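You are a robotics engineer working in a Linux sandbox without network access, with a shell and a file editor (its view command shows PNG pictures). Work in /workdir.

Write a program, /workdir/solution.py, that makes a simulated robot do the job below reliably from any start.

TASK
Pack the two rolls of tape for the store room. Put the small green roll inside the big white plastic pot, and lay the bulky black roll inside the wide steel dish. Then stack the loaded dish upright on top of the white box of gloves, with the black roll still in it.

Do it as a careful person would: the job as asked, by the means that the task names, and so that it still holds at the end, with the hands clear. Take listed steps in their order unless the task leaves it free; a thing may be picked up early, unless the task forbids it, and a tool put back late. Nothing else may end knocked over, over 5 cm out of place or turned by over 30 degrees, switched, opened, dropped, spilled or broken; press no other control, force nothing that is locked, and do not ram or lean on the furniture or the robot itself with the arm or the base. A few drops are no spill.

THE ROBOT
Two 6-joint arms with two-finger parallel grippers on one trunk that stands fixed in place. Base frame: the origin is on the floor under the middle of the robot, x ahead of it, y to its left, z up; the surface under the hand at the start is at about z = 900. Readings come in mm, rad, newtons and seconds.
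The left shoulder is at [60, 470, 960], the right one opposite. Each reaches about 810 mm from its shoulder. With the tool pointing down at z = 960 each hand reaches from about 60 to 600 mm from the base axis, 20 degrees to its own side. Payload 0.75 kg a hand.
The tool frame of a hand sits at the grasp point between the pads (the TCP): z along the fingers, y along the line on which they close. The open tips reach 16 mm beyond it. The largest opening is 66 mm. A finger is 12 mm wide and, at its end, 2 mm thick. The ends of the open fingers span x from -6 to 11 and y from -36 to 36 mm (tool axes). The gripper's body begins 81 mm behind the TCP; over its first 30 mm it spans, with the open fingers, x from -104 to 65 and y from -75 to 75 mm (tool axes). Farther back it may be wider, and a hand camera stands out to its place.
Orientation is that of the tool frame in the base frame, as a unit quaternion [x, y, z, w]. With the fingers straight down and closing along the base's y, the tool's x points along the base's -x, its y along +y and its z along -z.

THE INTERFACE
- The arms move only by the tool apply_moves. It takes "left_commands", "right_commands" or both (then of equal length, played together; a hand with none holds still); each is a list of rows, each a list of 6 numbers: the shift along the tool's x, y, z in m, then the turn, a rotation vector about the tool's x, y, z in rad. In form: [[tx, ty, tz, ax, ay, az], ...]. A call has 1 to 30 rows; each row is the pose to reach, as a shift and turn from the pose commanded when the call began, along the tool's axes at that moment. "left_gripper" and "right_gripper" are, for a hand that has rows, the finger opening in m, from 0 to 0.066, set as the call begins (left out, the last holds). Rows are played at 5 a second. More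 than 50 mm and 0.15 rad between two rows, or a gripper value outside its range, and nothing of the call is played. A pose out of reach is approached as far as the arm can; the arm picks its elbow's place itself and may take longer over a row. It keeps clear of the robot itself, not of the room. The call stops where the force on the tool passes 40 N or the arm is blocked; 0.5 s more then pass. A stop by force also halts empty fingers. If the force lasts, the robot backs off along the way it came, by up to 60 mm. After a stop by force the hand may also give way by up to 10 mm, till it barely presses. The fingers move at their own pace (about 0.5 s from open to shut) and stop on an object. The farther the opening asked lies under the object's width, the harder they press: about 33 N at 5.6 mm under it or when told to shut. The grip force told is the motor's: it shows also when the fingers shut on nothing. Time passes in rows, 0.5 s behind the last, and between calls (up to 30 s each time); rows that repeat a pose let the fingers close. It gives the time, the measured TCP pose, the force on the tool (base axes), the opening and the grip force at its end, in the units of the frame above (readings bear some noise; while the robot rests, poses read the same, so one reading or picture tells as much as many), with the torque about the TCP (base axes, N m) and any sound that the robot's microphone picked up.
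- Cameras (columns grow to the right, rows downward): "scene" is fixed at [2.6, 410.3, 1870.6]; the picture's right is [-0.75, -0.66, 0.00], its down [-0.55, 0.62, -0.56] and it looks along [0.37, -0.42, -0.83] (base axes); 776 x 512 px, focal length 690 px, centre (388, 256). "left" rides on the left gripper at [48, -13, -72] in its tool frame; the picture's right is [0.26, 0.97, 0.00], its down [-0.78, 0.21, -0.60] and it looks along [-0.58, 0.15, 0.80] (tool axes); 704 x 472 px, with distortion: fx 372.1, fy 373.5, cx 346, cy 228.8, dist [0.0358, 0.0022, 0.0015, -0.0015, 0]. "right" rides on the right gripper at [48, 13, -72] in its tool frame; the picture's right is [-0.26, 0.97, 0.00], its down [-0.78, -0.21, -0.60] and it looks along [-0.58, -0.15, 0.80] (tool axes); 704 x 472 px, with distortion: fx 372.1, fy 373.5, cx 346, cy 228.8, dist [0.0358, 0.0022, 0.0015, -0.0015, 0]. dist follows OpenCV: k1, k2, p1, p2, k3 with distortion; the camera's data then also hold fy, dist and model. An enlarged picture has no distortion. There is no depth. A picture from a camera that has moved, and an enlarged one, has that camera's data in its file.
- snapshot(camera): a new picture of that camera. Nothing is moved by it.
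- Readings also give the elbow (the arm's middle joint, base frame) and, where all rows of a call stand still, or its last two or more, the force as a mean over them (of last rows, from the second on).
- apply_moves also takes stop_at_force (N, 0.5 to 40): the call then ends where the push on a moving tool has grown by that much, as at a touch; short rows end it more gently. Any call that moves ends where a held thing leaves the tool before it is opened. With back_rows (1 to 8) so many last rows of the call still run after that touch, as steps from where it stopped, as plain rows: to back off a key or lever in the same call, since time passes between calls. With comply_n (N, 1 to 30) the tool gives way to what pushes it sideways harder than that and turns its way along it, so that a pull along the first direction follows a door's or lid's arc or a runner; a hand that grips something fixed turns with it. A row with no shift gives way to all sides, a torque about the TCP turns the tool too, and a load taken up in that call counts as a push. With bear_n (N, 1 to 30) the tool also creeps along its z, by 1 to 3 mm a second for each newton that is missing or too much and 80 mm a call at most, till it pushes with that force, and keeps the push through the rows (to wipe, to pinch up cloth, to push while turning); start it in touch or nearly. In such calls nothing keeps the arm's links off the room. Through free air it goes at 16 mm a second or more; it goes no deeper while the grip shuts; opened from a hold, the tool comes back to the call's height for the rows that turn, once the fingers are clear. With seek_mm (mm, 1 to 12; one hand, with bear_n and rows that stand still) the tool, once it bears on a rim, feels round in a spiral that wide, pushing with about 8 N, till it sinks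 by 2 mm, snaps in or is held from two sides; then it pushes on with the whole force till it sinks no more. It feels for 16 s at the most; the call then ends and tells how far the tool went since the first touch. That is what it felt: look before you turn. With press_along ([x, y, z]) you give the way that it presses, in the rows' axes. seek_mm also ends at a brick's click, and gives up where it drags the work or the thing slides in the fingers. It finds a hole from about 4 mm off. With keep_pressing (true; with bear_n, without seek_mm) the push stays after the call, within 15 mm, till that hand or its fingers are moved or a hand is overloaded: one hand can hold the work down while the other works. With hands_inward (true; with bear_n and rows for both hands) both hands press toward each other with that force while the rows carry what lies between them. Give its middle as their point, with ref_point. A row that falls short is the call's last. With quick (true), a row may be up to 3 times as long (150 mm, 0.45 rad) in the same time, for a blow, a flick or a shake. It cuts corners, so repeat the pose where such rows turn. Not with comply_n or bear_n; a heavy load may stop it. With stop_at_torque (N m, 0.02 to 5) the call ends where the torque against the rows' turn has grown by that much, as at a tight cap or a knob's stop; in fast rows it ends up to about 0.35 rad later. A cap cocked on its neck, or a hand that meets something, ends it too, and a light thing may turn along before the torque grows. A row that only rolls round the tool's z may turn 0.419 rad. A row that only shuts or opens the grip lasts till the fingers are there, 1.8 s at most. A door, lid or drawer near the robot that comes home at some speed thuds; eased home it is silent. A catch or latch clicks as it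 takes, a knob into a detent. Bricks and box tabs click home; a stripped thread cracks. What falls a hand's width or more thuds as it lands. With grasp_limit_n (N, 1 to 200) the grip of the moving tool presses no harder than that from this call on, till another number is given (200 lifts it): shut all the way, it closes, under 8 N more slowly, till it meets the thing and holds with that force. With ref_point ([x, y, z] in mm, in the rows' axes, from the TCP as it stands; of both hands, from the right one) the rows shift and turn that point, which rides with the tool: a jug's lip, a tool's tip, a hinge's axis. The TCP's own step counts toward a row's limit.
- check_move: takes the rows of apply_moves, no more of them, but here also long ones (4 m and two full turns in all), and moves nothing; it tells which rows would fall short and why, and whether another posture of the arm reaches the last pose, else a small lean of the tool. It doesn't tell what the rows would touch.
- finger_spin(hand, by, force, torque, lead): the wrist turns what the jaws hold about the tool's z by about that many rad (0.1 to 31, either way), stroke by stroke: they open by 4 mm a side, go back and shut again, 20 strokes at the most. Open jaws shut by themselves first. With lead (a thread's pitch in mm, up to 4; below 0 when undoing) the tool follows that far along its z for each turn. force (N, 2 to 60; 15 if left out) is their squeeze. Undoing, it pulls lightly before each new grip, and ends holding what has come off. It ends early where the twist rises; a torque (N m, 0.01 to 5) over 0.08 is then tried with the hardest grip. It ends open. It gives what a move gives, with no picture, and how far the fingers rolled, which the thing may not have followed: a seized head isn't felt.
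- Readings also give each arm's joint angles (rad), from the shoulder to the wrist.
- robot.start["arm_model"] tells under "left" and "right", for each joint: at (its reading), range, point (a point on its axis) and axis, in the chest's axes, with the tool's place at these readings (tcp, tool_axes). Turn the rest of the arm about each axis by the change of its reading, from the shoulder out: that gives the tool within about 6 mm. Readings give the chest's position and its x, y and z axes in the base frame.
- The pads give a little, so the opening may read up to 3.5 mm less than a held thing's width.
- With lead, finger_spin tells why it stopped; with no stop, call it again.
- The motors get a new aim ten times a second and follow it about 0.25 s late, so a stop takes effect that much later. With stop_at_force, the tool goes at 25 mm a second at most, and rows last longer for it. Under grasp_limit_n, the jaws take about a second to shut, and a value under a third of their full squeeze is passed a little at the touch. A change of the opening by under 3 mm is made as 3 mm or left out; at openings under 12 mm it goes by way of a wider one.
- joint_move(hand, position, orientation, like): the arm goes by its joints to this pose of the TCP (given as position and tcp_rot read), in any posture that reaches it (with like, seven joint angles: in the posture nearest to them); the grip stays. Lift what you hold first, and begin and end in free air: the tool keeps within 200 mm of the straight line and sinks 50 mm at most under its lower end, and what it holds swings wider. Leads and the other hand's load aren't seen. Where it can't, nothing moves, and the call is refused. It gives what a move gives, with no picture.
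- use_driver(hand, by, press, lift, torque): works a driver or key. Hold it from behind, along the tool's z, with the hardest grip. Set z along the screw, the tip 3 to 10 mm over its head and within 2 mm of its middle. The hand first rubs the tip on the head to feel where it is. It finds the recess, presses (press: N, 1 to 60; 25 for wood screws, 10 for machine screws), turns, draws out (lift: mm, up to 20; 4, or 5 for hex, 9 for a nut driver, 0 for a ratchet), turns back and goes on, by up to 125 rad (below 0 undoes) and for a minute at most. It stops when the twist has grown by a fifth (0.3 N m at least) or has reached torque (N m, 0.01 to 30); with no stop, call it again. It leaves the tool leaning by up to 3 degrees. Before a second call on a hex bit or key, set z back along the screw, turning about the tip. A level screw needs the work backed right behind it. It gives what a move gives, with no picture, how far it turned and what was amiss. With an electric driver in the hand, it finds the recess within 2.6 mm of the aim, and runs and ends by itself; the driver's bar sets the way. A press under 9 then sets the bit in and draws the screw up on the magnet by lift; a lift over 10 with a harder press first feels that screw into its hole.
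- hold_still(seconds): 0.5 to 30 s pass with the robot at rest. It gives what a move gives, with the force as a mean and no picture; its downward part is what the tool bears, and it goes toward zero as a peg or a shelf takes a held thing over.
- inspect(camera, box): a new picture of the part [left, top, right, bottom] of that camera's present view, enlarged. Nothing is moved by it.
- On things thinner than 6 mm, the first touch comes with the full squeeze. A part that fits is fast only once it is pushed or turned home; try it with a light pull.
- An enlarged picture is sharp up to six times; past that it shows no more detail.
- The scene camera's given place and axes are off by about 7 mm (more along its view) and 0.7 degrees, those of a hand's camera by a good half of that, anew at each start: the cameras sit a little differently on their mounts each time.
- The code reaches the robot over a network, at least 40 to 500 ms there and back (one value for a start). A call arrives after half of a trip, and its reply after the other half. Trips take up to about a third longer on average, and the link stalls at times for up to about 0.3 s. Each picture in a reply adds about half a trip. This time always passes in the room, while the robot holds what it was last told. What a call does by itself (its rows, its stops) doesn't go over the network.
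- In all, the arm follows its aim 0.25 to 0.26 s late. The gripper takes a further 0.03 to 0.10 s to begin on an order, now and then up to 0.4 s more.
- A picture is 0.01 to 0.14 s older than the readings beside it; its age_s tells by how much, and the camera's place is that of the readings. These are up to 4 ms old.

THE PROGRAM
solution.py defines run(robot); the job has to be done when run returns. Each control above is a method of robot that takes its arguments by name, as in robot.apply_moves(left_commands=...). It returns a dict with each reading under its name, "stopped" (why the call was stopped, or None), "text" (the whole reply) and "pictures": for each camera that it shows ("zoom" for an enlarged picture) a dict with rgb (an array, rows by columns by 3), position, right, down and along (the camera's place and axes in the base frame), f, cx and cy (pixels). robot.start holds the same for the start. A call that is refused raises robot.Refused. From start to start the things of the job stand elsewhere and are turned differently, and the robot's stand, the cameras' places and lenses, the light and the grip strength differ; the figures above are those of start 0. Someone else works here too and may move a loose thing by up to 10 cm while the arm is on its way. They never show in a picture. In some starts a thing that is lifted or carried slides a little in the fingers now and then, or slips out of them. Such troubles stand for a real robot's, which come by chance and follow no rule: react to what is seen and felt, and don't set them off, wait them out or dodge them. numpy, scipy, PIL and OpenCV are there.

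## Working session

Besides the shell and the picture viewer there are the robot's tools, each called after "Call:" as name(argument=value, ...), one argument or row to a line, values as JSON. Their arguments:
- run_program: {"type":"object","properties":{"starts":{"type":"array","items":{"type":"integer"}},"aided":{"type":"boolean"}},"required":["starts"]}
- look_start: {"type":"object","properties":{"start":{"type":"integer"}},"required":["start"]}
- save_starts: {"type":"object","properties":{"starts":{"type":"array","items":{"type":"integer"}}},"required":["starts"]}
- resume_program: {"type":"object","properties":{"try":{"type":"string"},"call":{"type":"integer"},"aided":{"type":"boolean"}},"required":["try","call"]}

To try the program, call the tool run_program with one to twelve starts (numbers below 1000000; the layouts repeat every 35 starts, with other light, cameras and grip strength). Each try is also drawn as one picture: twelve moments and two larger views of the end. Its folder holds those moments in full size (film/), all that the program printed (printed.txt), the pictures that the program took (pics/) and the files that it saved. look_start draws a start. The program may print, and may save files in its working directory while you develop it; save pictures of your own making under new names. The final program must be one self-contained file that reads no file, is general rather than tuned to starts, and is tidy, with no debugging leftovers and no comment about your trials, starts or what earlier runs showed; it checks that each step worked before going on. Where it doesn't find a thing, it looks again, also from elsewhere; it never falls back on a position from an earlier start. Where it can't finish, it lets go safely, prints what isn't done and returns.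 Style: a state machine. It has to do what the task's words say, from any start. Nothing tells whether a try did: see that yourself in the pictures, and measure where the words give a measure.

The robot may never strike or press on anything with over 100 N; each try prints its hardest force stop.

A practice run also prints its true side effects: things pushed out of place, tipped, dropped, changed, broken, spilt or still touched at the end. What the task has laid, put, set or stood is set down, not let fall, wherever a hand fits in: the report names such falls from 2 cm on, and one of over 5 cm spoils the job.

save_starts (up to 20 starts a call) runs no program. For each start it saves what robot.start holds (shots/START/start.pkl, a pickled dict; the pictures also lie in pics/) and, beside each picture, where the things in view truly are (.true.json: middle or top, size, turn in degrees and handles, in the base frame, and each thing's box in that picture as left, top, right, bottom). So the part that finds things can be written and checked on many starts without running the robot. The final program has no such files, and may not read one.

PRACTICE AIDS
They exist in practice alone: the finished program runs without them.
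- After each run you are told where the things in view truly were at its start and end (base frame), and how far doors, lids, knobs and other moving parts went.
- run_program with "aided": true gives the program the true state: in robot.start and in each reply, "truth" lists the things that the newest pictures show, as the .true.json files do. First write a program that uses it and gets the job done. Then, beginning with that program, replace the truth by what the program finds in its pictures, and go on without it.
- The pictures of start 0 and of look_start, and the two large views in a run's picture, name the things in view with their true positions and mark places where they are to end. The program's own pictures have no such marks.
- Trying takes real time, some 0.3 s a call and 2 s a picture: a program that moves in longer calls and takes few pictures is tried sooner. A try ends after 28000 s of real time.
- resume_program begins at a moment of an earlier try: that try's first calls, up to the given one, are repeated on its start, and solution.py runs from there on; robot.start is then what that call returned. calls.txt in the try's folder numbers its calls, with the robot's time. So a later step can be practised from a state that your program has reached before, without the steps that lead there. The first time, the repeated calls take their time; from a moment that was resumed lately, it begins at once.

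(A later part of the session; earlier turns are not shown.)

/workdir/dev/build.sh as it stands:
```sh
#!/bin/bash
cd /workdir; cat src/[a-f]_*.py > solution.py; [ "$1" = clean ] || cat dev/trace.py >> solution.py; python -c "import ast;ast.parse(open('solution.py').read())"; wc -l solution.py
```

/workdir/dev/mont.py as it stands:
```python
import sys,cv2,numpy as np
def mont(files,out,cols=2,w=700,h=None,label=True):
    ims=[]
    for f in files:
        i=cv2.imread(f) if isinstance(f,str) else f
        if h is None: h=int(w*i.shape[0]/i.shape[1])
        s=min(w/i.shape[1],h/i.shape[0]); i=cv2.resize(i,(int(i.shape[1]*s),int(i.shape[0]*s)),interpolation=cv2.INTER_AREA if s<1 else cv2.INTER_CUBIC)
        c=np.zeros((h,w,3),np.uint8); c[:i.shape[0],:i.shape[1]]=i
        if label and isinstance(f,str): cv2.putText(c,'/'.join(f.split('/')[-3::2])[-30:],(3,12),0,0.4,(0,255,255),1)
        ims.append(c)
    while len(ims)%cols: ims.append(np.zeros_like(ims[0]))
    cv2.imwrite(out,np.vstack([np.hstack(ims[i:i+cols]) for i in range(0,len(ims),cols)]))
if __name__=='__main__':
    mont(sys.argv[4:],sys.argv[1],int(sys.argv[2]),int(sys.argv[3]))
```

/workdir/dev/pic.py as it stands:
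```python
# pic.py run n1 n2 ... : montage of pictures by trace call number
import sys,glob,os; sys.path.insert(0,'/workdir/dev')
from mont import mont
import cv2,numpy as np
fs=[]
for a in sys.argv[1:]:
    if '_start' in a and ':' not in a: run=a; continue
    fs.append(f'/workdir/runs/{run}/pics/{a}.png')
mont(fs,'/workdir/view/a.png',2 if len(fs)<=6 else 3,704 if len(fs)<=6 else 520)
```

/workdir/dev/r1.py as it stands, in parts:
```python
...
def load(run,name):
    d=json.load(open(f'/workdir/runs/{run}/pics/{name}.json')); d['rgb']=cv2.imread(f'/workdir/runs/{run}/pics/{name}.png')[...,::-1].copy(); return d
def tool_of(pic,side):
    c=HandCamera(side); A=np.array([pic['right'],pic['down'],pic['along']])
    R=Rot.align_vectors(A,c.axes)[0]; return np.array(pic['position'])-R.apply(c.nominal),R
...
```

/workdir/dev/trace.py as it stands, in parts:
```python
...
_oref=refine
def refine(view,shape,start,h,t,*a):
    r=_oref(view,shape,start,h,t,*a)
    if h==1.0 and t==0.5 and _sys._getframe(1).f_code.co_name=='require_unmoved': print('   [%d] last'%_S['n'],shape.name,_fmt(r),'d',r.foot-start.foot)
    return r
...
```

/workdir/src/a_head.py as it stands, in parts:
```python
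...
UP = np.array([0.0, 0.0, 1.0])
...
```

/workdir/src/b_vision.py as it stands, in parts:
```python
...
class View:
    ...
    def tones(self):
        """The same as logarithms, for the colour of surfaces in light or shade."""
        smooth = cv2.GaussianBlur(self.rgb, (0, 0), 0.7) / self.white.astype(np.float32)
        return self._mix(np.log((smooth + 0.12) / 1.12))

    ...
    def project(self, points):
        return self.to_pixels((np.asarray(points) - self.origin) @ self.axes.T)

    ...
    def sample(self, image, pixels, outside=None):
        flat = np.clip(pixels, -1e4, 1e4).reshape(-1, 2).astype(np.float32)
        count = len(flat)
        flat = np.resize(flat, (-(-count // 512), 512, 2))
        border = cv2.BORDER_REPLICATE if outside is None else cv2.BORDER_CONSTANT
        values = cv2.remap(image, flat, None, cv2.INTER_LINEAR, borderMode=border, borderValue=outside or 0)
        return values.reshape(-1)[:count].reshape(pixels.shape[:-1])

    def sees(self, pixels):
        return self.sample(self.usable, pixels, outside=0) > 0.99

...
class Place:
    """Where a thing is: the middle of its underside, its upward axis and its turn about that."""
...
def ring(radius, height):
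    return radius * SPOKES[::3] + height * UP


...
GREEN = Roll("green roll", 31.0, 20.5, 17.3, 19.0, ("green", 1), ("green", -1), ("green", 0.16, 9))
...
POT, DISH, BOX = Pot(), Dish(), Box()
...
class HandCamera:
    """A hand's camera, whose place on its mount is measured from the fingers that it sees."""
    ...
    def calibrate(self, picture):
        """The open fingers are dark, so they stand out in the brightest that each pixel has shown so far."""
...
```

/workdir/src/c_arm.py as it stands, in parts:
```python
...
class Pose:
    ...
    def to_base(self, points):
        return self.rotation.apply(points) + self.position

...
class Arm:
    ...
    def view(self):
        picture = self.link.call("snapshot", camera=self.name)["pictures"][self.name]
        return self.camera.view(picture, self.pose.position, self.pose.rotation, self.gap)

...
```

Call:
run_program(
  starts=[1,9,32,10],
  aided=true,
)

```text
start 1: the program crashed; ended at 14 s after 8 calls; force stops 0; side effects: none; picture: runs/014_start1/film.png
truly, at the start (base frame, mm): insulating tape middle [596.0, 307.0, 909.0], turned 6.0 degrees; waste water pot middle [446.0, 262.0, 965.0], turned -7.0 degrees; duct tape middle [297.0, -221.0, 924.0], turned -43.0 degrees; parts dish top [361.0, -14.0, 914.0], turned 124.0 degrees; steel parts dish middle [361.0, -14.0, 921.0], turned 124.0 degrees; box of nitrile gloves middle [540.0, 70.0, 933.0], turned -90.0 degrees; coarse filter middle [565.0, -455.0, 950.0], turned -99.0 degrees; beaker middle [550.0, 400.0, 947.0], turned -90.0 degrees; absolute filter middle [545.0, -360.0, 950.0], turned -86.0 degrees; salt pot middle [570.0, 510.0, 930.0], turned -90.0 degrees; weighing dish middle [530.0, 615.0, 912.0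], turned -90.0 degrees; clogged filter middle [570.0, -270.0, 950.0], turned -77.0 degrees; flask of salt water middle [690.0, 390.0, 972.0], turned -90.0 degrees; memory card middle [530.0, -180.0, 902.0], turned -78.0 degrees
truly, at the end (base frame, mm): insulating tape middle [596.0, 307.0, 909.0], turned 6.0 degrees; waste water pot middle [446.0, 262.0, 965.0], turned -7.0 degrees; duct tape middle [297.0, -221.0, 924.0], turned -43.0 degrees; parts dish top [361.0, -14.0, 914.0], turned 124.0 degrees; steel parts dish middle [361.0, -14.0, 921.0], turned 124.0 degrees; box of nitrile gloves middle [540.0, 70.0, 933.0], turned -90.0 degrees; beaker middle [550.0, 400.0, 947.0], turned -90.0 degrees; flask of salt water middle [690.0, 390.0, 972.0], turned -90.0 degrees; generator jar middle [755.0, 110.0, 1039.0], turned -90.0 degrees; generator head middle [774.0, 110.0, 1091.0], turned to -0.0 degrees (shut 0.0, open 100.0); salt pot middle [570.0, 510.0, 930.0], turned -90.0 degrees; generator switch middle [664.0, 46.0, 951.0], turned to -12.0 degrees (shut -12.0, open 12.0); cleaner spray trigger middle [763.0, 480.0, 1125.0], turned to -0.0 degrees (shut 0.0, open 20.0); aerosol generator middle [775.0, 110.0, 988.0], turned -90.0 degrees; sponge middle [810.0, 310.0, 916.0]; coarse filter middle [565.0, -455.0, 950.0], turned -99.0 degrees
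truly, parts that move: generator head turns from 0 (shut) to 100 (open) degrees: -0 at the start, -0 to -0 on the way, -0 at the end; generator switch turns from -12 (shut) to 12 (open) degrees: -12 at the start, -12 to -12 on the way, -12 at the end; cleaner spray trigger turns from 0 (shut) to 20 (open) degrees: -0 at the start, -0 to -0 on the way, -0 at the end

Traceback (most recent call last):
  File "solution.py", line 1784, in run
    with contextlib.redirect_stdout(buf): _orun(robot)
                                          ~~~~~^^^^^^^
  File "solution.py", line 1709, in run
    Job(robot).run()
    ~~~~~~~~~~~~~~^^
  File "solution.py", line 1387, in run
    state = getattr(self, state.name.lower())()
  File "solution.py", line 1722, in g
    r=f(self,*a,**k)
  File "solution.py", line 1446, in preview
    self.bench.pair(errand.landmark, self.look_at(errand.landmark, errand.grip.rotation(stance)))
                                     ~~~~~~~~~~~~^^^^^^^^^^^^^^^^^^^^^^^^^^^^^^^^^^^^^^^^^^^^^^^
  File "solution.py", line 1623, in look_at
    place = self.measure(shape, span)
  File "solution.py", line 1638, in measure
    fits = {first: self.spot(view, first, places[first], span)}
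                   ~~~~~~~~~^^^^^^^^^^^^^^^^^^^^^^^^^^^^^^^^^^
  File "solution.py", line 1654, in spot
    place = self.arm.find(view, self.bench.looks_of(shape), near, span)
  File "solution.py", line 1722, in g
    r=f(self,*a,**k)
  File "solution.py", line 729, in find
    fits += [fit, refine(view, shape, refine(view, shape, fit, 12.0, 5.0, reach=10.0), 12.0, 5.0)]
                                      ~~~~~~^^^^^^^^^^^^^^^^^^^^^^^^^^^^^^^^^^^^^^^^^
TypeError: refine() got an unexpected keyword argument 'reach'

start 9: the program crashed; ended at 18 s after 12 calls; force stops 0; side effects: none; picture: runs/014_start9/film.png
truly, at the start (base frame, mm): insulating tape middle [655.0, 202.0, 909.0], turned 105.0 degrees; waste water pot middle [363.0, 143.0, 965.0], turned 74.0 degrees; duct tape middle [359.0, -338.0, 924.0], turned 92.0 degrees; parts dish top [336.0, -70.0, 914.0], turned 11.0 degrees; steel parts dish middle [336.0, -70.0, 921.0], turned 11.0 degrees; box of nitrile gloves middle [590.0, 20.0, 933.0], turned -90.0 degrees; absolute filter middle [595.0, -410.0, 950.0], turned -86.0 degrees; coarse filter middle [615.0, -505.0, 950.0], turned -99.0 degrees; weighing dish middle [580.0, 565.0, 912.0], turned -90.0 degrees; beaker middle [600.0, 350.0, 947.0], turned -90.0 degrees; salt pot middle [620.0, 460.0, 930.0], turned -90.0 degrees; clogged filter middle [620.0, -320.0, 950.0], turned -77.0 degrees; spare jar middle [480.0, 800.0, 939.0], turned -90.0 degrees; memory card middle [580.0, -230.0, 902.0], turned -78.0 degrees
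truly, at the end (base frame, mm): insulating tape middle [655.0, 202.0, 909.0], turned 105.0 degrees; waste water pot middle [363.0, 143.0, 965.0], turned 74.0 degrees; duct tape middle [359.0, -338.0, 924.0], turned 92.0 degrees; parts dish top [336.0, -70.0, 914.0], turned 11.0 degrees; steel parts dish middle [336.0, -70.0, 921.0], turned 11.0 degrees; box of nitrile gloves middle [590.0, 20.0, 933.0], turned -90.0 degrees; beaker middle [600.0, 350.0, 947.0], turned -90.0 degrees; salt pot middle [620.0, 460.0, 930.0], turned -90.0 degrees; flask of salt water middle [740.0, 340.0, 972.0], turned -90.0 degrees; cleaner spray trigger middle [813.0, 430.0, 1125.0], turned to -0.0 degrees (shut 0.0, open 20.0); weighing dish middle [580.0, 565.0, 912.0], turned -90.0 degrees; generator jar middle [805.0, 60.0, 1039.0], turned -90.0 degrees; cleaner spray middle [850.0, 430.0, 1035.0], turned 0.0 degrees; generator switch middle [714.0, -4.0, 951.0], turned to -12.0 degrees (shut -12.0, open 12.0); generator head middle [824.0, 60.0, 1091.0], turned to -0.0 degrees (shut 0.0, open 100.0); sponge middle [860.0, 260.0, 916.0]
truly, parts that move: cleaner spray trigger turns from 0 (shut) to 20 (open) degrees: -0 at the start, -0 to -0 on the way, -0 at the end; generator switch turns from -12 (shut) to 12 (open) degrees: -12 at the start, -12 to -12 on the way, -12 at the end; generator head turns from 0 (shut) to 100 (open) degrees: -0 at the start, -0 to -0 on the way, -0 at the end

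Traceback (most recent call last):
  File "solution.py", line 1784, in run
    with contextlib.redirect_stdout(buf): _orun(robot)
                                          ~~~~~^^^^^^^
  File "solution.py", line 1709, in run
    Job(robot).run()
    ~~~~~~~~~~~~~~^^
  File "solution.py", line 1387, in run
    state = getattr(self, state.name.lower())()
  File "solution.py", line 1722, in g
    r=f(self,*a,**k)
  File "solution.py", line 1446, in preview
    self.bench.pair(errand.landmark, self.look_at(errand.landmark, errand.grip.rotation(stance)))
                                     ~~~~~~~~~~~~^^^^^^^^^^^^^^^^^^^^^^^^^^^^^^^^^^^^^^^^^^^^^^^
  File "solution.py", line 1623, in look_at
    place = self.measure(shape, span)
  File "solution.py", line 1638, in measure
    fits = {first: self.spot(view, first, places[first], span)}
                   ~~~~~~~~~^^^^^^^^^^^^^^^^^^^^^^^^^^^^^^^^^^
  File "solution.py", line 1654, in spot
    place = self.arm.find(view, self.bench.looks_of(shape), near, span)
  File "solution.py", line 1722, in g
    r=f(self,*a,**k)
  File "solution.py", line 729, in find
    fits += [fit, refine(view, shape, refine(view, shape, fit, 12.0, 5.0, reach=10.0), 12.0, 5.0)]
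                                      ~~~~~~^^^^^^^^^^^^^^^^^^^^^^^^^^^^^^^^^^^^^^^^^
TypeError: refine() got an unexpected keyword argument 'reach'

start 32: the program crashed; ended at 18 s after 10 calls; force stops 0; side effects: none; picture: runs/014_start32/film.png
truly, at the start (base frame, mm): insulating tape middle [515.0, 291.0, 909.0], turned 73.0 degrees; waste water pot middle [445.0, 140.0, 965.0], turned -71.0 degrees; duct tape middle [415.0, -318.0, 924.0], turned -78.0 degrees; parts dish top [426.0, -112.0, 914.0], turned -100.0 degrees; steel parts dish middle [426.0, -112.0, 921.0], turned -100.0 degrees; box of nitrile gloves middle [640.0, -30.0, 933.0], turned -90.0 degrees; absolute filter middle [645.0, -460.0, 950.0], turned -86.0 degrees; weighing dish middle [630.0, 515.0, 912.0], turned -90.0 degrees; coarse filter middle [665.0, -555.0, 950.0], turned -99.0 degrees; spare jar middle [530.0, 750.0, 939.0], turned -90.0 degrees; clogged filter middle [670.0, -370.0, 950.0], turned -77.0 degrees; salt pot middle [670.0, 410.0, 930.0], turned -90.0 degrees; beaker middle [650.0, 300.0, 947.0], turned -90.0 degrees
truly, at the end (base frame, mm): insulating tape middle [515.0, 291.0, 909.0], turned 73.0 degrees; waste water pot middle [445.0, 140.0, 965.0], turned -71.0 degrees; duct tape middle [415.0, -318.0, 924.0], turned -78.0 degrees; parts dish top [426.0, -112.0, 914.0], turned -100.0 degrees; steel parts dish middle [426.0, -112.0, 921.0], turned -100.0 degrees; box of nitrile gloves middle [640.0, -30.0, 933.0], turned -90.0 degrees; beaker middle [650.0, 300.0, 947.0], turned -90.0 degrees; salt pot middle [670.0, 410.0, 930.0], turned -90.0 degrees; weighing dish middle [630.0, 515.0, 912.0], turned -90.0 degrees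; flask of salt water middle [790.0, 290.0, 972.0], turned -90.0 degrees; cleaner spray trigger middle [863.0, 380.0, 1125.0], turned to -0.0 degrees (shut 0.0, open 20.0); lab balance tare button middle [811.0, 530.0, 961.0], slid to -0.0 (shut 0.0, open 2.0); stirring spoon middle [690.0, 660.0, 907.0], turned -83.0 degrees; absolute filter middle [645.0, -460.0, 950.0], turned -86.0 degrees; cleaner spray middle [900.0, 380.0, 1035.0], turned 0.0 degrees; spare jar middle [530.0, 750.0, 939.0], turned -90.0 degrees
truly, parts that move: lab balance tare button slides from 0 (shut) to 2 (open) mm: -0 at the start, -0 to -0 on the way, -0 at the end; cleaner spray trigger turns from 0 (shut) to 20 (open) degrees: -0 at the start, -0 to -0 on the way, -0 at the end

Traceback (most recent call last):
  File "solution.py", line 1784, in run
    with contextlib.redirect_stdout(buf): _orun(robot)
                                          ~~~~~^^^^^^^
  File "solution.py", line 1709, in run
    Job(robot).run()
    ~~~~~~~~~~~~~~^^
  File "solution.py", line 1387, in run
    state = getattr(self, state.name.lower())()
  File "solution.py", line 1722, in g
    r=f(self,*a,**k)
  File "solution.py", line 1446, in preview
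    self.bench.pair(errand.landmark, self.look_at(errand.landmark, errand.grip.rotation(stance)))
                                     ~~~~~~~~~~~~^^^^^^^^^^^^^^^^^^^^^^^^^^^^^^^^^^^^^^^^^^^^^^^
  File "solution.py", line 1623, in look_at
    place = self.measure(shape, span)
  File "solution.py", line 1638, in measure
    fits = {first: self.spot(view, first, places[first], span)}
                   ~~~~~~~~~^^^^^^^^^^^^^^^^^^^^^^^^^^^^^^^^^^
  File "solution.py", line 1654, in spot
    place = self.arm.find(view, self.bench.looks_of(shape), near, span)
  File "solution.py", line 1722, in g
    r=f(self,*a,**k)
  File "solution.py", line 729, in find
    fits += [fit, refine(view, shape, refine(view, shape, fit, 12.0, 5.0, reach=10.0), 12.0, 5.0)]
                                      ~~~~~~^^^^^^^^^^^^^^^^^^^^^^^^^^^^^^^^^^^^^^^^^
TypeError: refine() got an unexpected keyword argument 'reach'

start 10: the program crashed; ended at 20 s after 11 calls; force stops 0; side effects: none; picture: runs/014_start10/film.png
truly, at the start (base frame, mm): insulating tape middle [586.0, 192.0, 909.0], turned -44.0 degrees; waste water pot middle [312.0, 84.0, 965.0], turned -107.0 degrees; duct tape middle [359.0, -366.0, 924.0], turned -62.0 degrees; parts dish top [333.0, -105.0, 914.0], turned -167.0 degrees; steel parts dish middle [333.0, -105.0, 921.0], turned -167.0 degrees; box of nitrile gloves middle [532.0, 17.0, 933.0], turned 88.0 degrees; absolute filter middle [545.0, -460.0, 950.0], turned -86.0 degrees; weighing dish middle [530.0, 515.0, 912.0], turned -90.0 degrees; coarse filter middle [565.0, -555.0, 950.0], turned -99.0 degrees; clogged filter middle [570.0, -370.0, 950.0], turned -77.0 degrees; salt pot middle [570.0, 410.0, 930.0], turned -90.0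 degrees; beaker middle [550.0, 300.0, 947.0], turned -90.0 degrees; spare jar middle [430.0, 750.0, 939.0], turned -90.0 degrees; memory card middle [530.0, -280.0, 902.0], turned -78.0 degrees; stirring spoon middle [590.0, 660.0, 907.0], turned -83.0 degrees
truly, at the end (base frame, mm): insulating tape middle [586.0, 192.0, 909.0], turned -44.0 degrees; waste water pot middle [312.0, 84.0, 965.0], turned -107.0 degrees; duct tape middle [359.0, -366.0, 924.0], turned -62.0 degrees; parts dish top [333.0, -105.0, 914.0], turned -167.0 degrees; steel parts dish middle [333.0, -105.0, 921.0], turned -167.0 degrees; box of nitrile gloves middle [532.0, 17.0, 933.0], turned 88.0 degrees; beaker middle [550.0, 300.0, 947.0], turned -90.0 degrees; flask of salt water middle [690.0, 290.0, 972.0], turned -90.0 degrees; salt pot middle [570.0, 410.0, 930.0], turned -90.0 degrees; cleaner spray trigger middle [763.0, 380.0, 1125.0], turned to -0.0 degrees (shut 0.0, open 20.0); cleaner spray middle [800.0, 380.0, 1035.0], turned 0.0 degrees; sponge middle [810.0, 210.0, 916.0]; generator jar middle [755.0, 10.0, 1039.0], turned -90.0 degrees; weighing dish middle [530.0, 515.0, 912.0], turned -90.0 degrees; generator head middle [774.0, 10.0, 1091.0], turned to -0.0 degrees (shut 0.0, open 100.0); lab balance tare button middle [711.0, 530.0, 961.0], slid to -0.0 (shut 0.0, open 2.0)
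truly, parts that move: cleaner spray trigger turns from 0 (shut) to 20 (open) degrees: -0 at the start, -0 to -0 on the way, -0 at the end; lab balance tare button slides from 0 (shut) to 2 (open) mm: -0 at the start, -0 to -0 on the way, -0 at the end; generator head turns from 0 (shut) to 100 (open) degrees: -0 at the start, -0 to -0 on the way, -0 at the end

Traceback (most recent call last):
  File "solution.py", line 1784, in run
    with contextlib.redirect_stdout(buf): _orun(robot)
                                          ~~~~~^^^^^^^
  File "solution.py", line 1709, in run
    Job(robot).run()
    ~~~~~~~~~~~~~~^^
  File "solution.py", line 1387, in run
    state = getattr(self, state.name.lower())()
  File "solution.py", line 1722, in g
    r=f(self,*a,**k)
  File "solution.py", line 1446, in preview
    self.bench.pair(errand.landmark, self.look_at(errand.landmark, errand.grip.rotation(stance)))
                                     ~~~~~~~~~~~~^^^^^^^^^^^^^^^^^^^^^^^^^^^^^^^^^^^^^^^^^^^^^^^
  File "solution.py", line 1623, in look_at
    place = self.measure(shape, span)
  File "solution.py", line 1638, in measure
    fits = {first: self.spot(view, first, places[first], span)}
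                   ~~~~~~~~~^^^^^^^^^^^^^^^^^^^^^^^^^^^^^^^^^^
  File "solution.py", line 1654, in spot
    place = self.arm.find(view, self.bench.looks_of(shape), near, span)
  File "solution.py", line 1722, in g
    r=f(self,*a,**k)
  File "solution.py", line 729, in find
    fits += [fit, refine(view, shape, refine(view, shape, fit, 12.0, 5.0, reach=10.0), 12.0, 5.0)]
                                      ~~~~~~^^^^^^^^^^^^^^^^^^^^^^^^^^^^^^^^^^^^^^^^^
TypeError: refine() got an unexpected keyword argument 'reach'
```

```bash
cd /workdir; sed -i 's/^def refine(view,shape,start,h,t,\*a):/def refine(view,shape,start,h,t,*a,**k):/; s/r=_oref(view,shape,start,h,t,\*a)/r=_oref(view,shape,start,h,t,*a,**k)/' dev/trace.py; dev/build.sh; python -m pyflakes solution.py 2>&1 | head
```

```text
1790 solution.py
python3.13: No module named pyflakes
```

Call:
run_program(
  starts=[1,9,32,10],
  aided=true,
)

```text
start 1: the program ran to its end; ended at 1112 s after 380 calls; force stops 0; side effects: none; picture: runs/015_start1/film.png
truly, at the start (base frame, mm): insulating tape middle [596.0, 307.0, 909.0], turned 6.0 degrees; waste water pot middle [446.0, 262.0, 965.0], turned -7.0 degrees; duct tape middle [297.0, -221.0, 924.0], turned -43.0 degrees; parts dish top [361.0, -14.0, 914.0], turned 124.0 degrees; steel parts dish middle [361.0, -14.0, 921.0], turned 124.0 degrees; box of nitrile gloves middle [540.0, 70.0, 933.0], turned -90.0 degrees; coarse filter middle [565.0, -455.0, 950.0], turned -99.0 degrees; beaker middle [550.0, 400.0, 947.0], turned -90.0 degrees; absolute filter middle [545.0, -360.0, 950.0], turned -86.0 degrees; salt pot middle [570.0, 510.0, 930.0], turned -90.0 degrees; weighing dish middle [530.0, 615.0, 912.0], turned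 -90.0 degrees; clogged filter middle [570.0, -270.0, 950.0], turned -77.0 degrees; flask of salt water middle [690.0, 390.0, 972.0], turned -90.0 degrees; memory card middle [530.0, -180.0, 902.0], turned -78.0 degrees
truly, at the end (base frame, mm): insulating tape middle [457.0, 273.0, 913.0], turned -39.0 degrees; waste water pot middle [446.0, 261.0, 965.0], turned -7.0 degrees; duct tape middle [536.0, 72.0, 1004.0], turned -31.0 degrees; parts dish top [534.0, 71.0, 980.0], turned 176.0 degrees; steel parts dish middle [534.0, 71.0, 987.0], turned 176.0 degrees; box of nitrile gloves middle [538.0, 71.0, 933.0], turned -90.0 degrees; beaker middle [550.0, 400.0, 947.0], turned -90.0 degrees; coarse filter middle [565.0, -455.0, 950.0], turned -99.0 degrees; absolute filter middle [545.0, -360.0, 950.0], turned -86.0 degrees; salt pot middle [570.0, 510.0, 930.0], turned -90.0 degrees; weighing dish middle [530.0, 615.0, 912.0], turned -90.0 degrees; clogged filter middle [570.0, -270.0, 950.0], turned -77.0 degrees
truly, parts that move: generator head turns from 0 (shut) to 100 (open) degrees: -0 at the start, -0 to -0 on the way, -0 at the end; generator switch turns from -12 (shut) to 12 (open) degrees: -12 at the start, -12 to -12 on the way, -12 at the end; cleaner spray trigger turns from 0 (shut) to 20 (open) degrees: -0 at the start, -0 to -0 on the way, -0 at the end; fan switch turns from -12 (shut) to 12 (open) degrees: -12 at the start, -12 to -12 on the way, -12 at the end; lab balance tare button slides from 0 (shut) to 2 (open) mm: -0 at the start, -0 to -0 on the way, -0 at the end; fan speed dial turns from -120 (shut) to 120 (open) degrees: -120 at the start, -120 to -120 on the way, -120 at the end; top drawer slides from 0 (shut) to 475 (open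) mm: 0 at the start, 0 to 0 on the way, 0 at the end; second drawer slides from 0 (shut) to 475 (open) mm: 0 at the start, 0 to 0 on the way, 0 at the end
While putting the green roll inside the pot: the green roll is not where it belongs.
While putting the green roll inside the pot: a thing is nowhere to be seen.
While putting the green roll inside the pot: a thing is nowhere to be seen.
While putting the green roll inside the pot: a thing is nowhere to be seen.
While putting the green roll inside the pot: a thing is nowhere to be seen.
While putting the green roll inside the pot: a thing is nowhere to be seen.
While putting the green roll inside the pot: a thing is nowhere to be seen.
While putting the green roll inside the pot: a thing is nowhere to be seen.
While laying the black roll inside the dish: the black roll is no longer under the hand.
Not done: putting the green roll inside the pot.

start 9: the program ran to its end; ended at 1148 s after 396 calls; force stops 0; side effects: none; picture: runs/015_start9/film.png
truly, at the start (base frame, mm): insulating tape middle [655.0, 202.0, 909.0], turned 105.0 degrees; waste water pot middle [363.0, 143.0, 965.0], turned 74.0 degrees; duct tape middle [359.0, -338.0, 924.0], turned 92.0 degrees; parts dish top [336.0, -70.0, 914.0], turned 11.0 degrees; steel parts dish middle [336.0, -70.0, 921.0], turned 11.0 degrees; box of nitrile gloves middle [590.0, 20.0, 933.0], turned -90.0 degrees; absolute filter middle [595.0, -410.0, 950.0], turned -86.0 degrees; coarse filter middle [615.0, -505.0, 950.0], turned -99.0 degrees; weighing dish middle [580.0, 565.0, 912.0], turned -90.0 degrees; beaker middle [600.0, 350.0, 947.0], turned -90.0 degrees; salt pot middle [620.0, 460.0, 930.0], turned -90.0 degrees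; clogged filter middle [620.0, -320.0, 950.0], turned -77.0 degrees; spare jar middle [480.0, 800.0, 939.0], turned -90.0 degrees; memory card middle [580.0, -230.0, 902.0], turned -78.0 degrees
truly, at the end (base frame, mm): insulating tape middle [358.0, 162.0, 913.0], turned 105.0 degrees; waste water pot middle [363.0, 143.0, 965.0], turned 74.0 degrees; duct tape middle [582.0, 36.0, 1004.0], turned 3.0 degrees; parts dish top [584.0, 39.0, 980.0], turned -5.0 degrees; steel parts dish middle [584.0, 39.0, 987.0], turned -5.0 degrees; box of nitrile gloves middle [589.0, 21.0, 933.0], turned -90.0 degrees; weighing dish middle [580.0, 565.0, 912.0], turned -90.0 degrees; beaker middle [600.0, 350.0, 947.0], turned -90.0 degrees; salt pot middle [620.0, 460.0, 930.0], turned -90.0 degrees; spare jar middle [480.0, 800.0, 939.0], turned -90.0 degrees
truly, parts that move: cleaner spray trigger turns from 0 (shut) to 20 (open) degrees: -0 at the start, -0 to -0 on the way, -0 at the end; generator switch turns from -12 (shut) to 12 (open) degrees: -12 at the start, -12 to -12 on the way, -12 at the end; generator head turns from 0 (shut) to 100 (open) degrees: -0 at the start, -0 to -0 on the way, -0 at the end; top drawer slides from 0 (shut) to 475 (open) mm: 0 at the start, 0 to 0 on the way, 0 at the end; lab balance tare button slides from 0 (shut) to 2 (open) mm: -0 at the start, -0 to -0 on the way, -0 at the end; lab balance side door slides from 0 (shut) to 108 (open) mm: 0 at the start, 0 to 0 on the way, 0 at the end; fan speed dial turns from -120 (shut) to 120 (open) degrees: -120 at the start, -120 to -120 on the way, -120 at the end; fan switch turns from -12 (shut) to 12 (open) degrees: -12 at the start, -12 to -12 on the way, -12 at the end
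While putting the green roll inside the pot: the green roll is not where it belongs.
While putting the green roll inside the pot: a thing is nowhere to be seen.
While putting the green roll inside the pot: a thing is nowhere to be seen.
While putting the green roll inside the pot: a thing is nowhere to be seen.
While putting the green roll inside the pot: a thing is nowhere to be seen.
While putting the green roll inside the pot: a thing is nowhere to be seen.
While putting the green roll inside the pot: a thing is nowhere to be seen.
While putting the green roll inside the pot: a thing is nowhere to be seen.
Not done: putting the green roll inside the pot.

start 32: the program ran to its end; ended at 299 s after 180 calls; force stops 0; side effects: none; picture: runs/015_start32/film.png
truly, at the start (base frame, mm): insulating tape middle [515.0, 291.0, 909.0], turned 73.0 degrees; waste water pot middle [445.0, 140.0, 965.0], turned -71.0 degrees; duct tape middle [415.0, -318.0, 924.0], turned -78.0 degrees; parts dish top [426.0, -112.0, 914.0], turned -100.0 degrees; steel parts dish middle [426.0, -112.0, 921.0], turned -100.0 degrees; box of nitrile gloves middle [640.0, -30.0, 933.0], turned -90.0 degrees; absolute filter middle [645.0, -460.0, 950.0], turned -86.0 degrees; weighing dish middle [630.0, 515.0, 912.0], turned -90.0 degrees; coarse filter middle [665.0, -555.0, 950.0], turned -99.0 degrees; spare jar middle [530.0, 750.0, 939.0], turned -90.0 degrees; clogged filter middle [670.0, -370.0, 950.0], turned -77.0 degrees; salt pot middle [670.0, 410.0, 930.0], turned -90.0 degrees; beaker middle [650.0, 300.0, 947.0], turned -90.0 degrees
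truly, at the end (base frame, mm): insulating tape middle [451.0, 139.0, 913.0], turned 76.0 degrees; waste water pot middle [440.0, 141.0, 965.0], turned -69.0 degrees; duct tape middle [624.0, -53.0, 1004.0], turned 176.0 degrees; parts dish top [623.0, -49.0, 980.0], turned -119.0 degrees; steel parts dish middle [623.0, -49.0, 987.0], turned -119.0 degrees; box of nitrile gloves middle [637.0, -31.0, 933.0], turned -90.0 degrees; spare jar middle [530.0, 750.0, 939.0], turned -90.0 degrees; absolute filter middle [645.0, -460.0, 950.0], turned -86.0 degrees; coarse filter middle [665.0, -555.0, 950.0], turned -99.0 degrees; clogged filter middle [670.0, -370.0, 950.0], turned -77.0 degrees; memory card middle [630.0, -280.0, 902.0], turned -78.0 degrees
truly, parts that move: lab balance tare button slides from 0 (shut) to 2 (open) mm: -0 at the start, -0 to -0 on the way, -0 at the end; cleaner spray trigger turns from 0 (shut) to 20 (open) degrees: -0 at the start, -0 to -0 on the way, -0 at the end; generator switch turns from -12 (shut) to 12 (open) degrees: -12 at the start, -12 to -12 on the way, -12 at the end; top drawer slides from 0 (shut) to 475 (open) mm: 0 at the start, 0 to 0 on the way, 0 at the end; fan switch turns from -12 (shut) to 12 (open) degrees: -12 at the start, -12 to -12 on the way, -12 at the end; fan speed dial turns from -120 (shut) to 120 (open) degrees: -120 at the start, -120 to -120 on the way, -120 at the end; second drawer slides from 0 (shut) to 475 (open) mm: 0 at the start, 0 to 0 on the way, 0 at the end; generator head turns from 0 (shut) to 100 (open) degrees: -0 at the start, -0 to -0 on the way, -0 at the end
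While putting the green roll inside the pot: the green roll is no longer under the hand.
All done.

start 10: the program ran to its end; ended at 275 s after 179 calls; force stops 0; side effects: none; picture: runs/015_start10/film.png
truly, at the start (base frame, mm): insulating tape middle [586.0, 192.0, 909.0], turned -44.0 degrees; waste water pot middle [312.0, 84.0, 965.0], turned -107.0 degrees; duct tape middle [359.0, -366.0, 924.0], turned -62.0 degrees; parts dish top [333.0, -105.0, 914.0], turned -167.0 degrees; steel parts dish middle [333.0, -105.0, 921.0], turned -167.0 degrees; box of nitrile gloves middle [532.0, 17.0, 933.0], turned 88.0 degrees; absolute filter middle [545.0, -460.0, 950.0], turned -86.0 degrees; weighing dish middle [530.0, 515.0, 912.0], turned -90.0 degrees; coarse filter middle [565.0, -555.0, 950.0], turned -99.0 degrees; clogged filter middle [570.0, -370.0, 950.0], turned -77.0 degrees; salt pot middle [570.0, 410.0, 930.0], turned -90.0 degrees; beaker middle [550.0, 300.0, 947.0], turned -90.0 degrees; spare jar middle [430.0, 750.0, 939.0], turned -90.0 degrees; memory card middle [530.0, -280.0, 902.0], turned -78.0 degrees; stirring spoon middle [590.0, 660.0, 907.0], turned -83.0 degrees
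truly, at the end (base frame, mm): insulating tape middle [311.0, 96.0, 913.0], turned 6.0 degrees; waste water pot middle [313.0, 85.0, 965.0], turned -107.0 degrees; duct tape middle [537.0, 1.0, 1004.0], turned 23.0 degrees; parts dish top [536.0, 2.0, 980.0], turned -145.0 degrees; steel parts dish middle [536.0, 2.0, 987.0], turned -145.0 degrees; box of nitrile gloves middle [532.0, 16.0, 933.0], turned 88.0 degrees; weighing dish middle [530.0, 515.0, 912.0], turned -90.0 degrees; salt pot middle [570.0, 410.0, 930.0], turned -90.0 degrees; beaker middle [550.0, 300.0, 947.0], turned -90.0 degrees; spare jar middle [430.0, 750.0, 939.0], turned -90.0 degrees; coarse filter middle [565.0, -555.0, 950.0], turned -99.0 degrees; absolute filter middle [545.0, -460.0, 950.0], turned -86.0 degrees; stirring spoon middle [590.0, 660.0, 907.0], turned -83.0 degrees
truly, parts that move: cleaner spray trigger turns from 0 (shut) to 20 (open) degrees: -0 at the start, -0 to -0 on the way, -0 at the end; lab balance tare button slides from 0 (shut) to 2 (open) mm: -0 at the start, -0 to -0 on the way, -0 at the end; generator head turns from 0 (shut) to 100 (open) degrees: -0 at the start, -0 to -0 on the way, -0 at the end; generator switch turns from -12 (shut) to 12 (open) degrees: -12 at the start, -12 to -12 on the way, -12 at the end; top drawer slides from 0 (shut) to 475 (open) mm: 0 at the start, 0 to 0 on the way, 0 at the end; fan speed dial turns from -120 (shut) to 120 (open) degrees: -120 at the start, -120 to -120 on the way, -120 at the end; fan switch turns from -12 (shut) to 12 (open) degrees: -12 at the start, -12 to -12 on the way, -12 at the end; second drawer slides from 0 (shut) to 475 (open) mm: 0 at the start, 0 to 0 on the way, 0 at the end
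While laying the black roll inside the dish: the black roll is no longer under the hand.
All done.
```

```bash
cd /workdir; for s in 1 9; do grep -n -B8 -A3 "not where it belongs" runs/015_start$s/trace.txt | cut -c1-200; done; ls runs/015_start1/pics/*_left.png | head -12 | xargs -n1 basename | tr '\n' ' '; echo; ls runs/015_start9/pics/*_left.png | head -12 | xargs -n1 basename | tr '\n' ' '
```

```text
21-[32] t49 AIM green roll left 
22-   [33] confirm pot [448.7 260.2 899.8] tilt0.2 q0.61 s0.29 aim [446.9 259.8 900.5] 28  TRUE [446.0, 262.0] z900.0 t0
23-   hold gap 13.6 [ 436.9  254.9 1095.9]  TRUE [451.0, 275.0] z1068.0 t7  TRUE [446.0, 262.0] z900.0 t0
24-[36] t53 SET_DOWN green roll left Stance(azimuth=225, side=-1, pitch=0)
25-   feel False 1073:-1.2/-11 1063:0.4/-10 1053:2.0/7 1043:-0.7/7 1021:0.1/7 1001:-3.8/5 985:2.4/4 975:5.2/6 969:0.6/7 965:-0.3/7 961:-1.6/3 xy [-0.1  0. ]
26-   hold gap 13.6 [445.1 251.4 959.4]  TRUE [458.0, 272.0] z929.0 t14  TRUE [446.0, 262.0] z900.0 t0
27-   gap 20.7 grip 0 [445.  251.3 959. ]
28-[50] t76 CHECK green roll left 
29:While putting the green roll inside the pot: the green roll is not where it belongs.
30-[55] t80 RECOVER green roll left 
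31-[56] t83 SURVEY green roll left 
32-   [58] search green roll none
26-[34] t50 AIM green roll left 
27-   [35] confirm pot [366.9 143.7 897.4] tilt0.0 q0.80 s0.26 aim [363.9 145.2 898.8] 28  TRUE [363.0, 143.0] z900.0 t0
28-   hold gap 14.3 [ 363.   139.9 1100.8]  TRUE [363.0, 162.0] z1056.0 t30  TRUE [363.0, 143.0] z900.0 t0
29-[41] t57 SET_DOWN green roll left Stance(azimuth=255, side=-1, pitch=0)
30-   feel False 1071:8.8/-10 1061:0.0/-11 1051:3.2/8 1041:-3.4/-8 1019:4.5/7 999:0.7/7 983:-1.1/7 973:-0.9/7 967:1.4/7 963:0.2/6 959:-1.0/6 xy [-0.3  0.7]
31-   hold gap 14.3 [367.5 134.8 958.3]  TRUE [365.0, 158.0] z912.0 t39  TRUE [363.0, 143.0] z900.0 t0
32-   gap 21.1 grip 0 [367.9 134.7 957.9]
33-[55] t79 CHECK green roll left 
34:While putting the green roll inside the pot: the green roll is not where it belongs.
35-[62] t85 RECOVER green roll left 
36-[63] t87 SURVEY green roll left 
37-   [65] search green roll none
000_left.png 010_left.png 013_left.png 017_left.png 024_left.png 036_left.png 040_left.png 064_left.png 066_left.png 072_left.png 075_left.png 078_left.png 
000_left.png 014_left.png 017_left.png 021_left.png 025_left.png 036_left.png 041_left.png 069_left.png 073_left.png 080_left.png 083_left.png 086_left.png 
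```

```bash
cd /workdir; python dev/pic.py 015_start1 040_left 064_left 015_start9 041_left 069_left; cat > /tmp/r.py <<'E'
import sys; sys.path.insert(0,'/workdir/dev')
from r1 import *
for run,n,pot in [('015_start1','064',(448,260)),('015_start9','069',(366,143))]:
    cam=HandCamera(1); cam.calibrate(load(run,'000_left'))
    pic=load(run,n+'_left'); p,R=tool_of(pic,1); v=cam.view(pic,p,R,66.0)
    pl=Place(np.array([*pot,900.]),UP)
    px=v.project(pl.to_base(np.vstack([ring(r, POT.floor + GREEN.height) for r in range(10, 50, 5)])))
    g=v.sample(v.tones['green'],px); print(p,v.white,v.sees(px).mean(),[(t,((g>t)&v.sees(px)).mean().round(2)) for t in (.04,.06,.08,.12)],px.mean(0))
E
python /tmp/r.py
```

```text
[ 464.5  241.6 1102.7] [125. 120. 109.] 0.005208333333333333 [(0.04, np.float64(0.0)), (0.06, np.float64(0.0)), (0.08, np.float64(0.0)), (0.12, np.float64(0.0))] [ 349.6 -113.8]
[ 394.   135.6 1091.4] [161. 161. 151.] 0.06770833333333333 [(0.04, np.float64(0.0)), (0.06, np.float64(0.0)), (0.08, np.float64(0.0)), (0.12, np.float64(0.0))] [428.8 -88.9]
```

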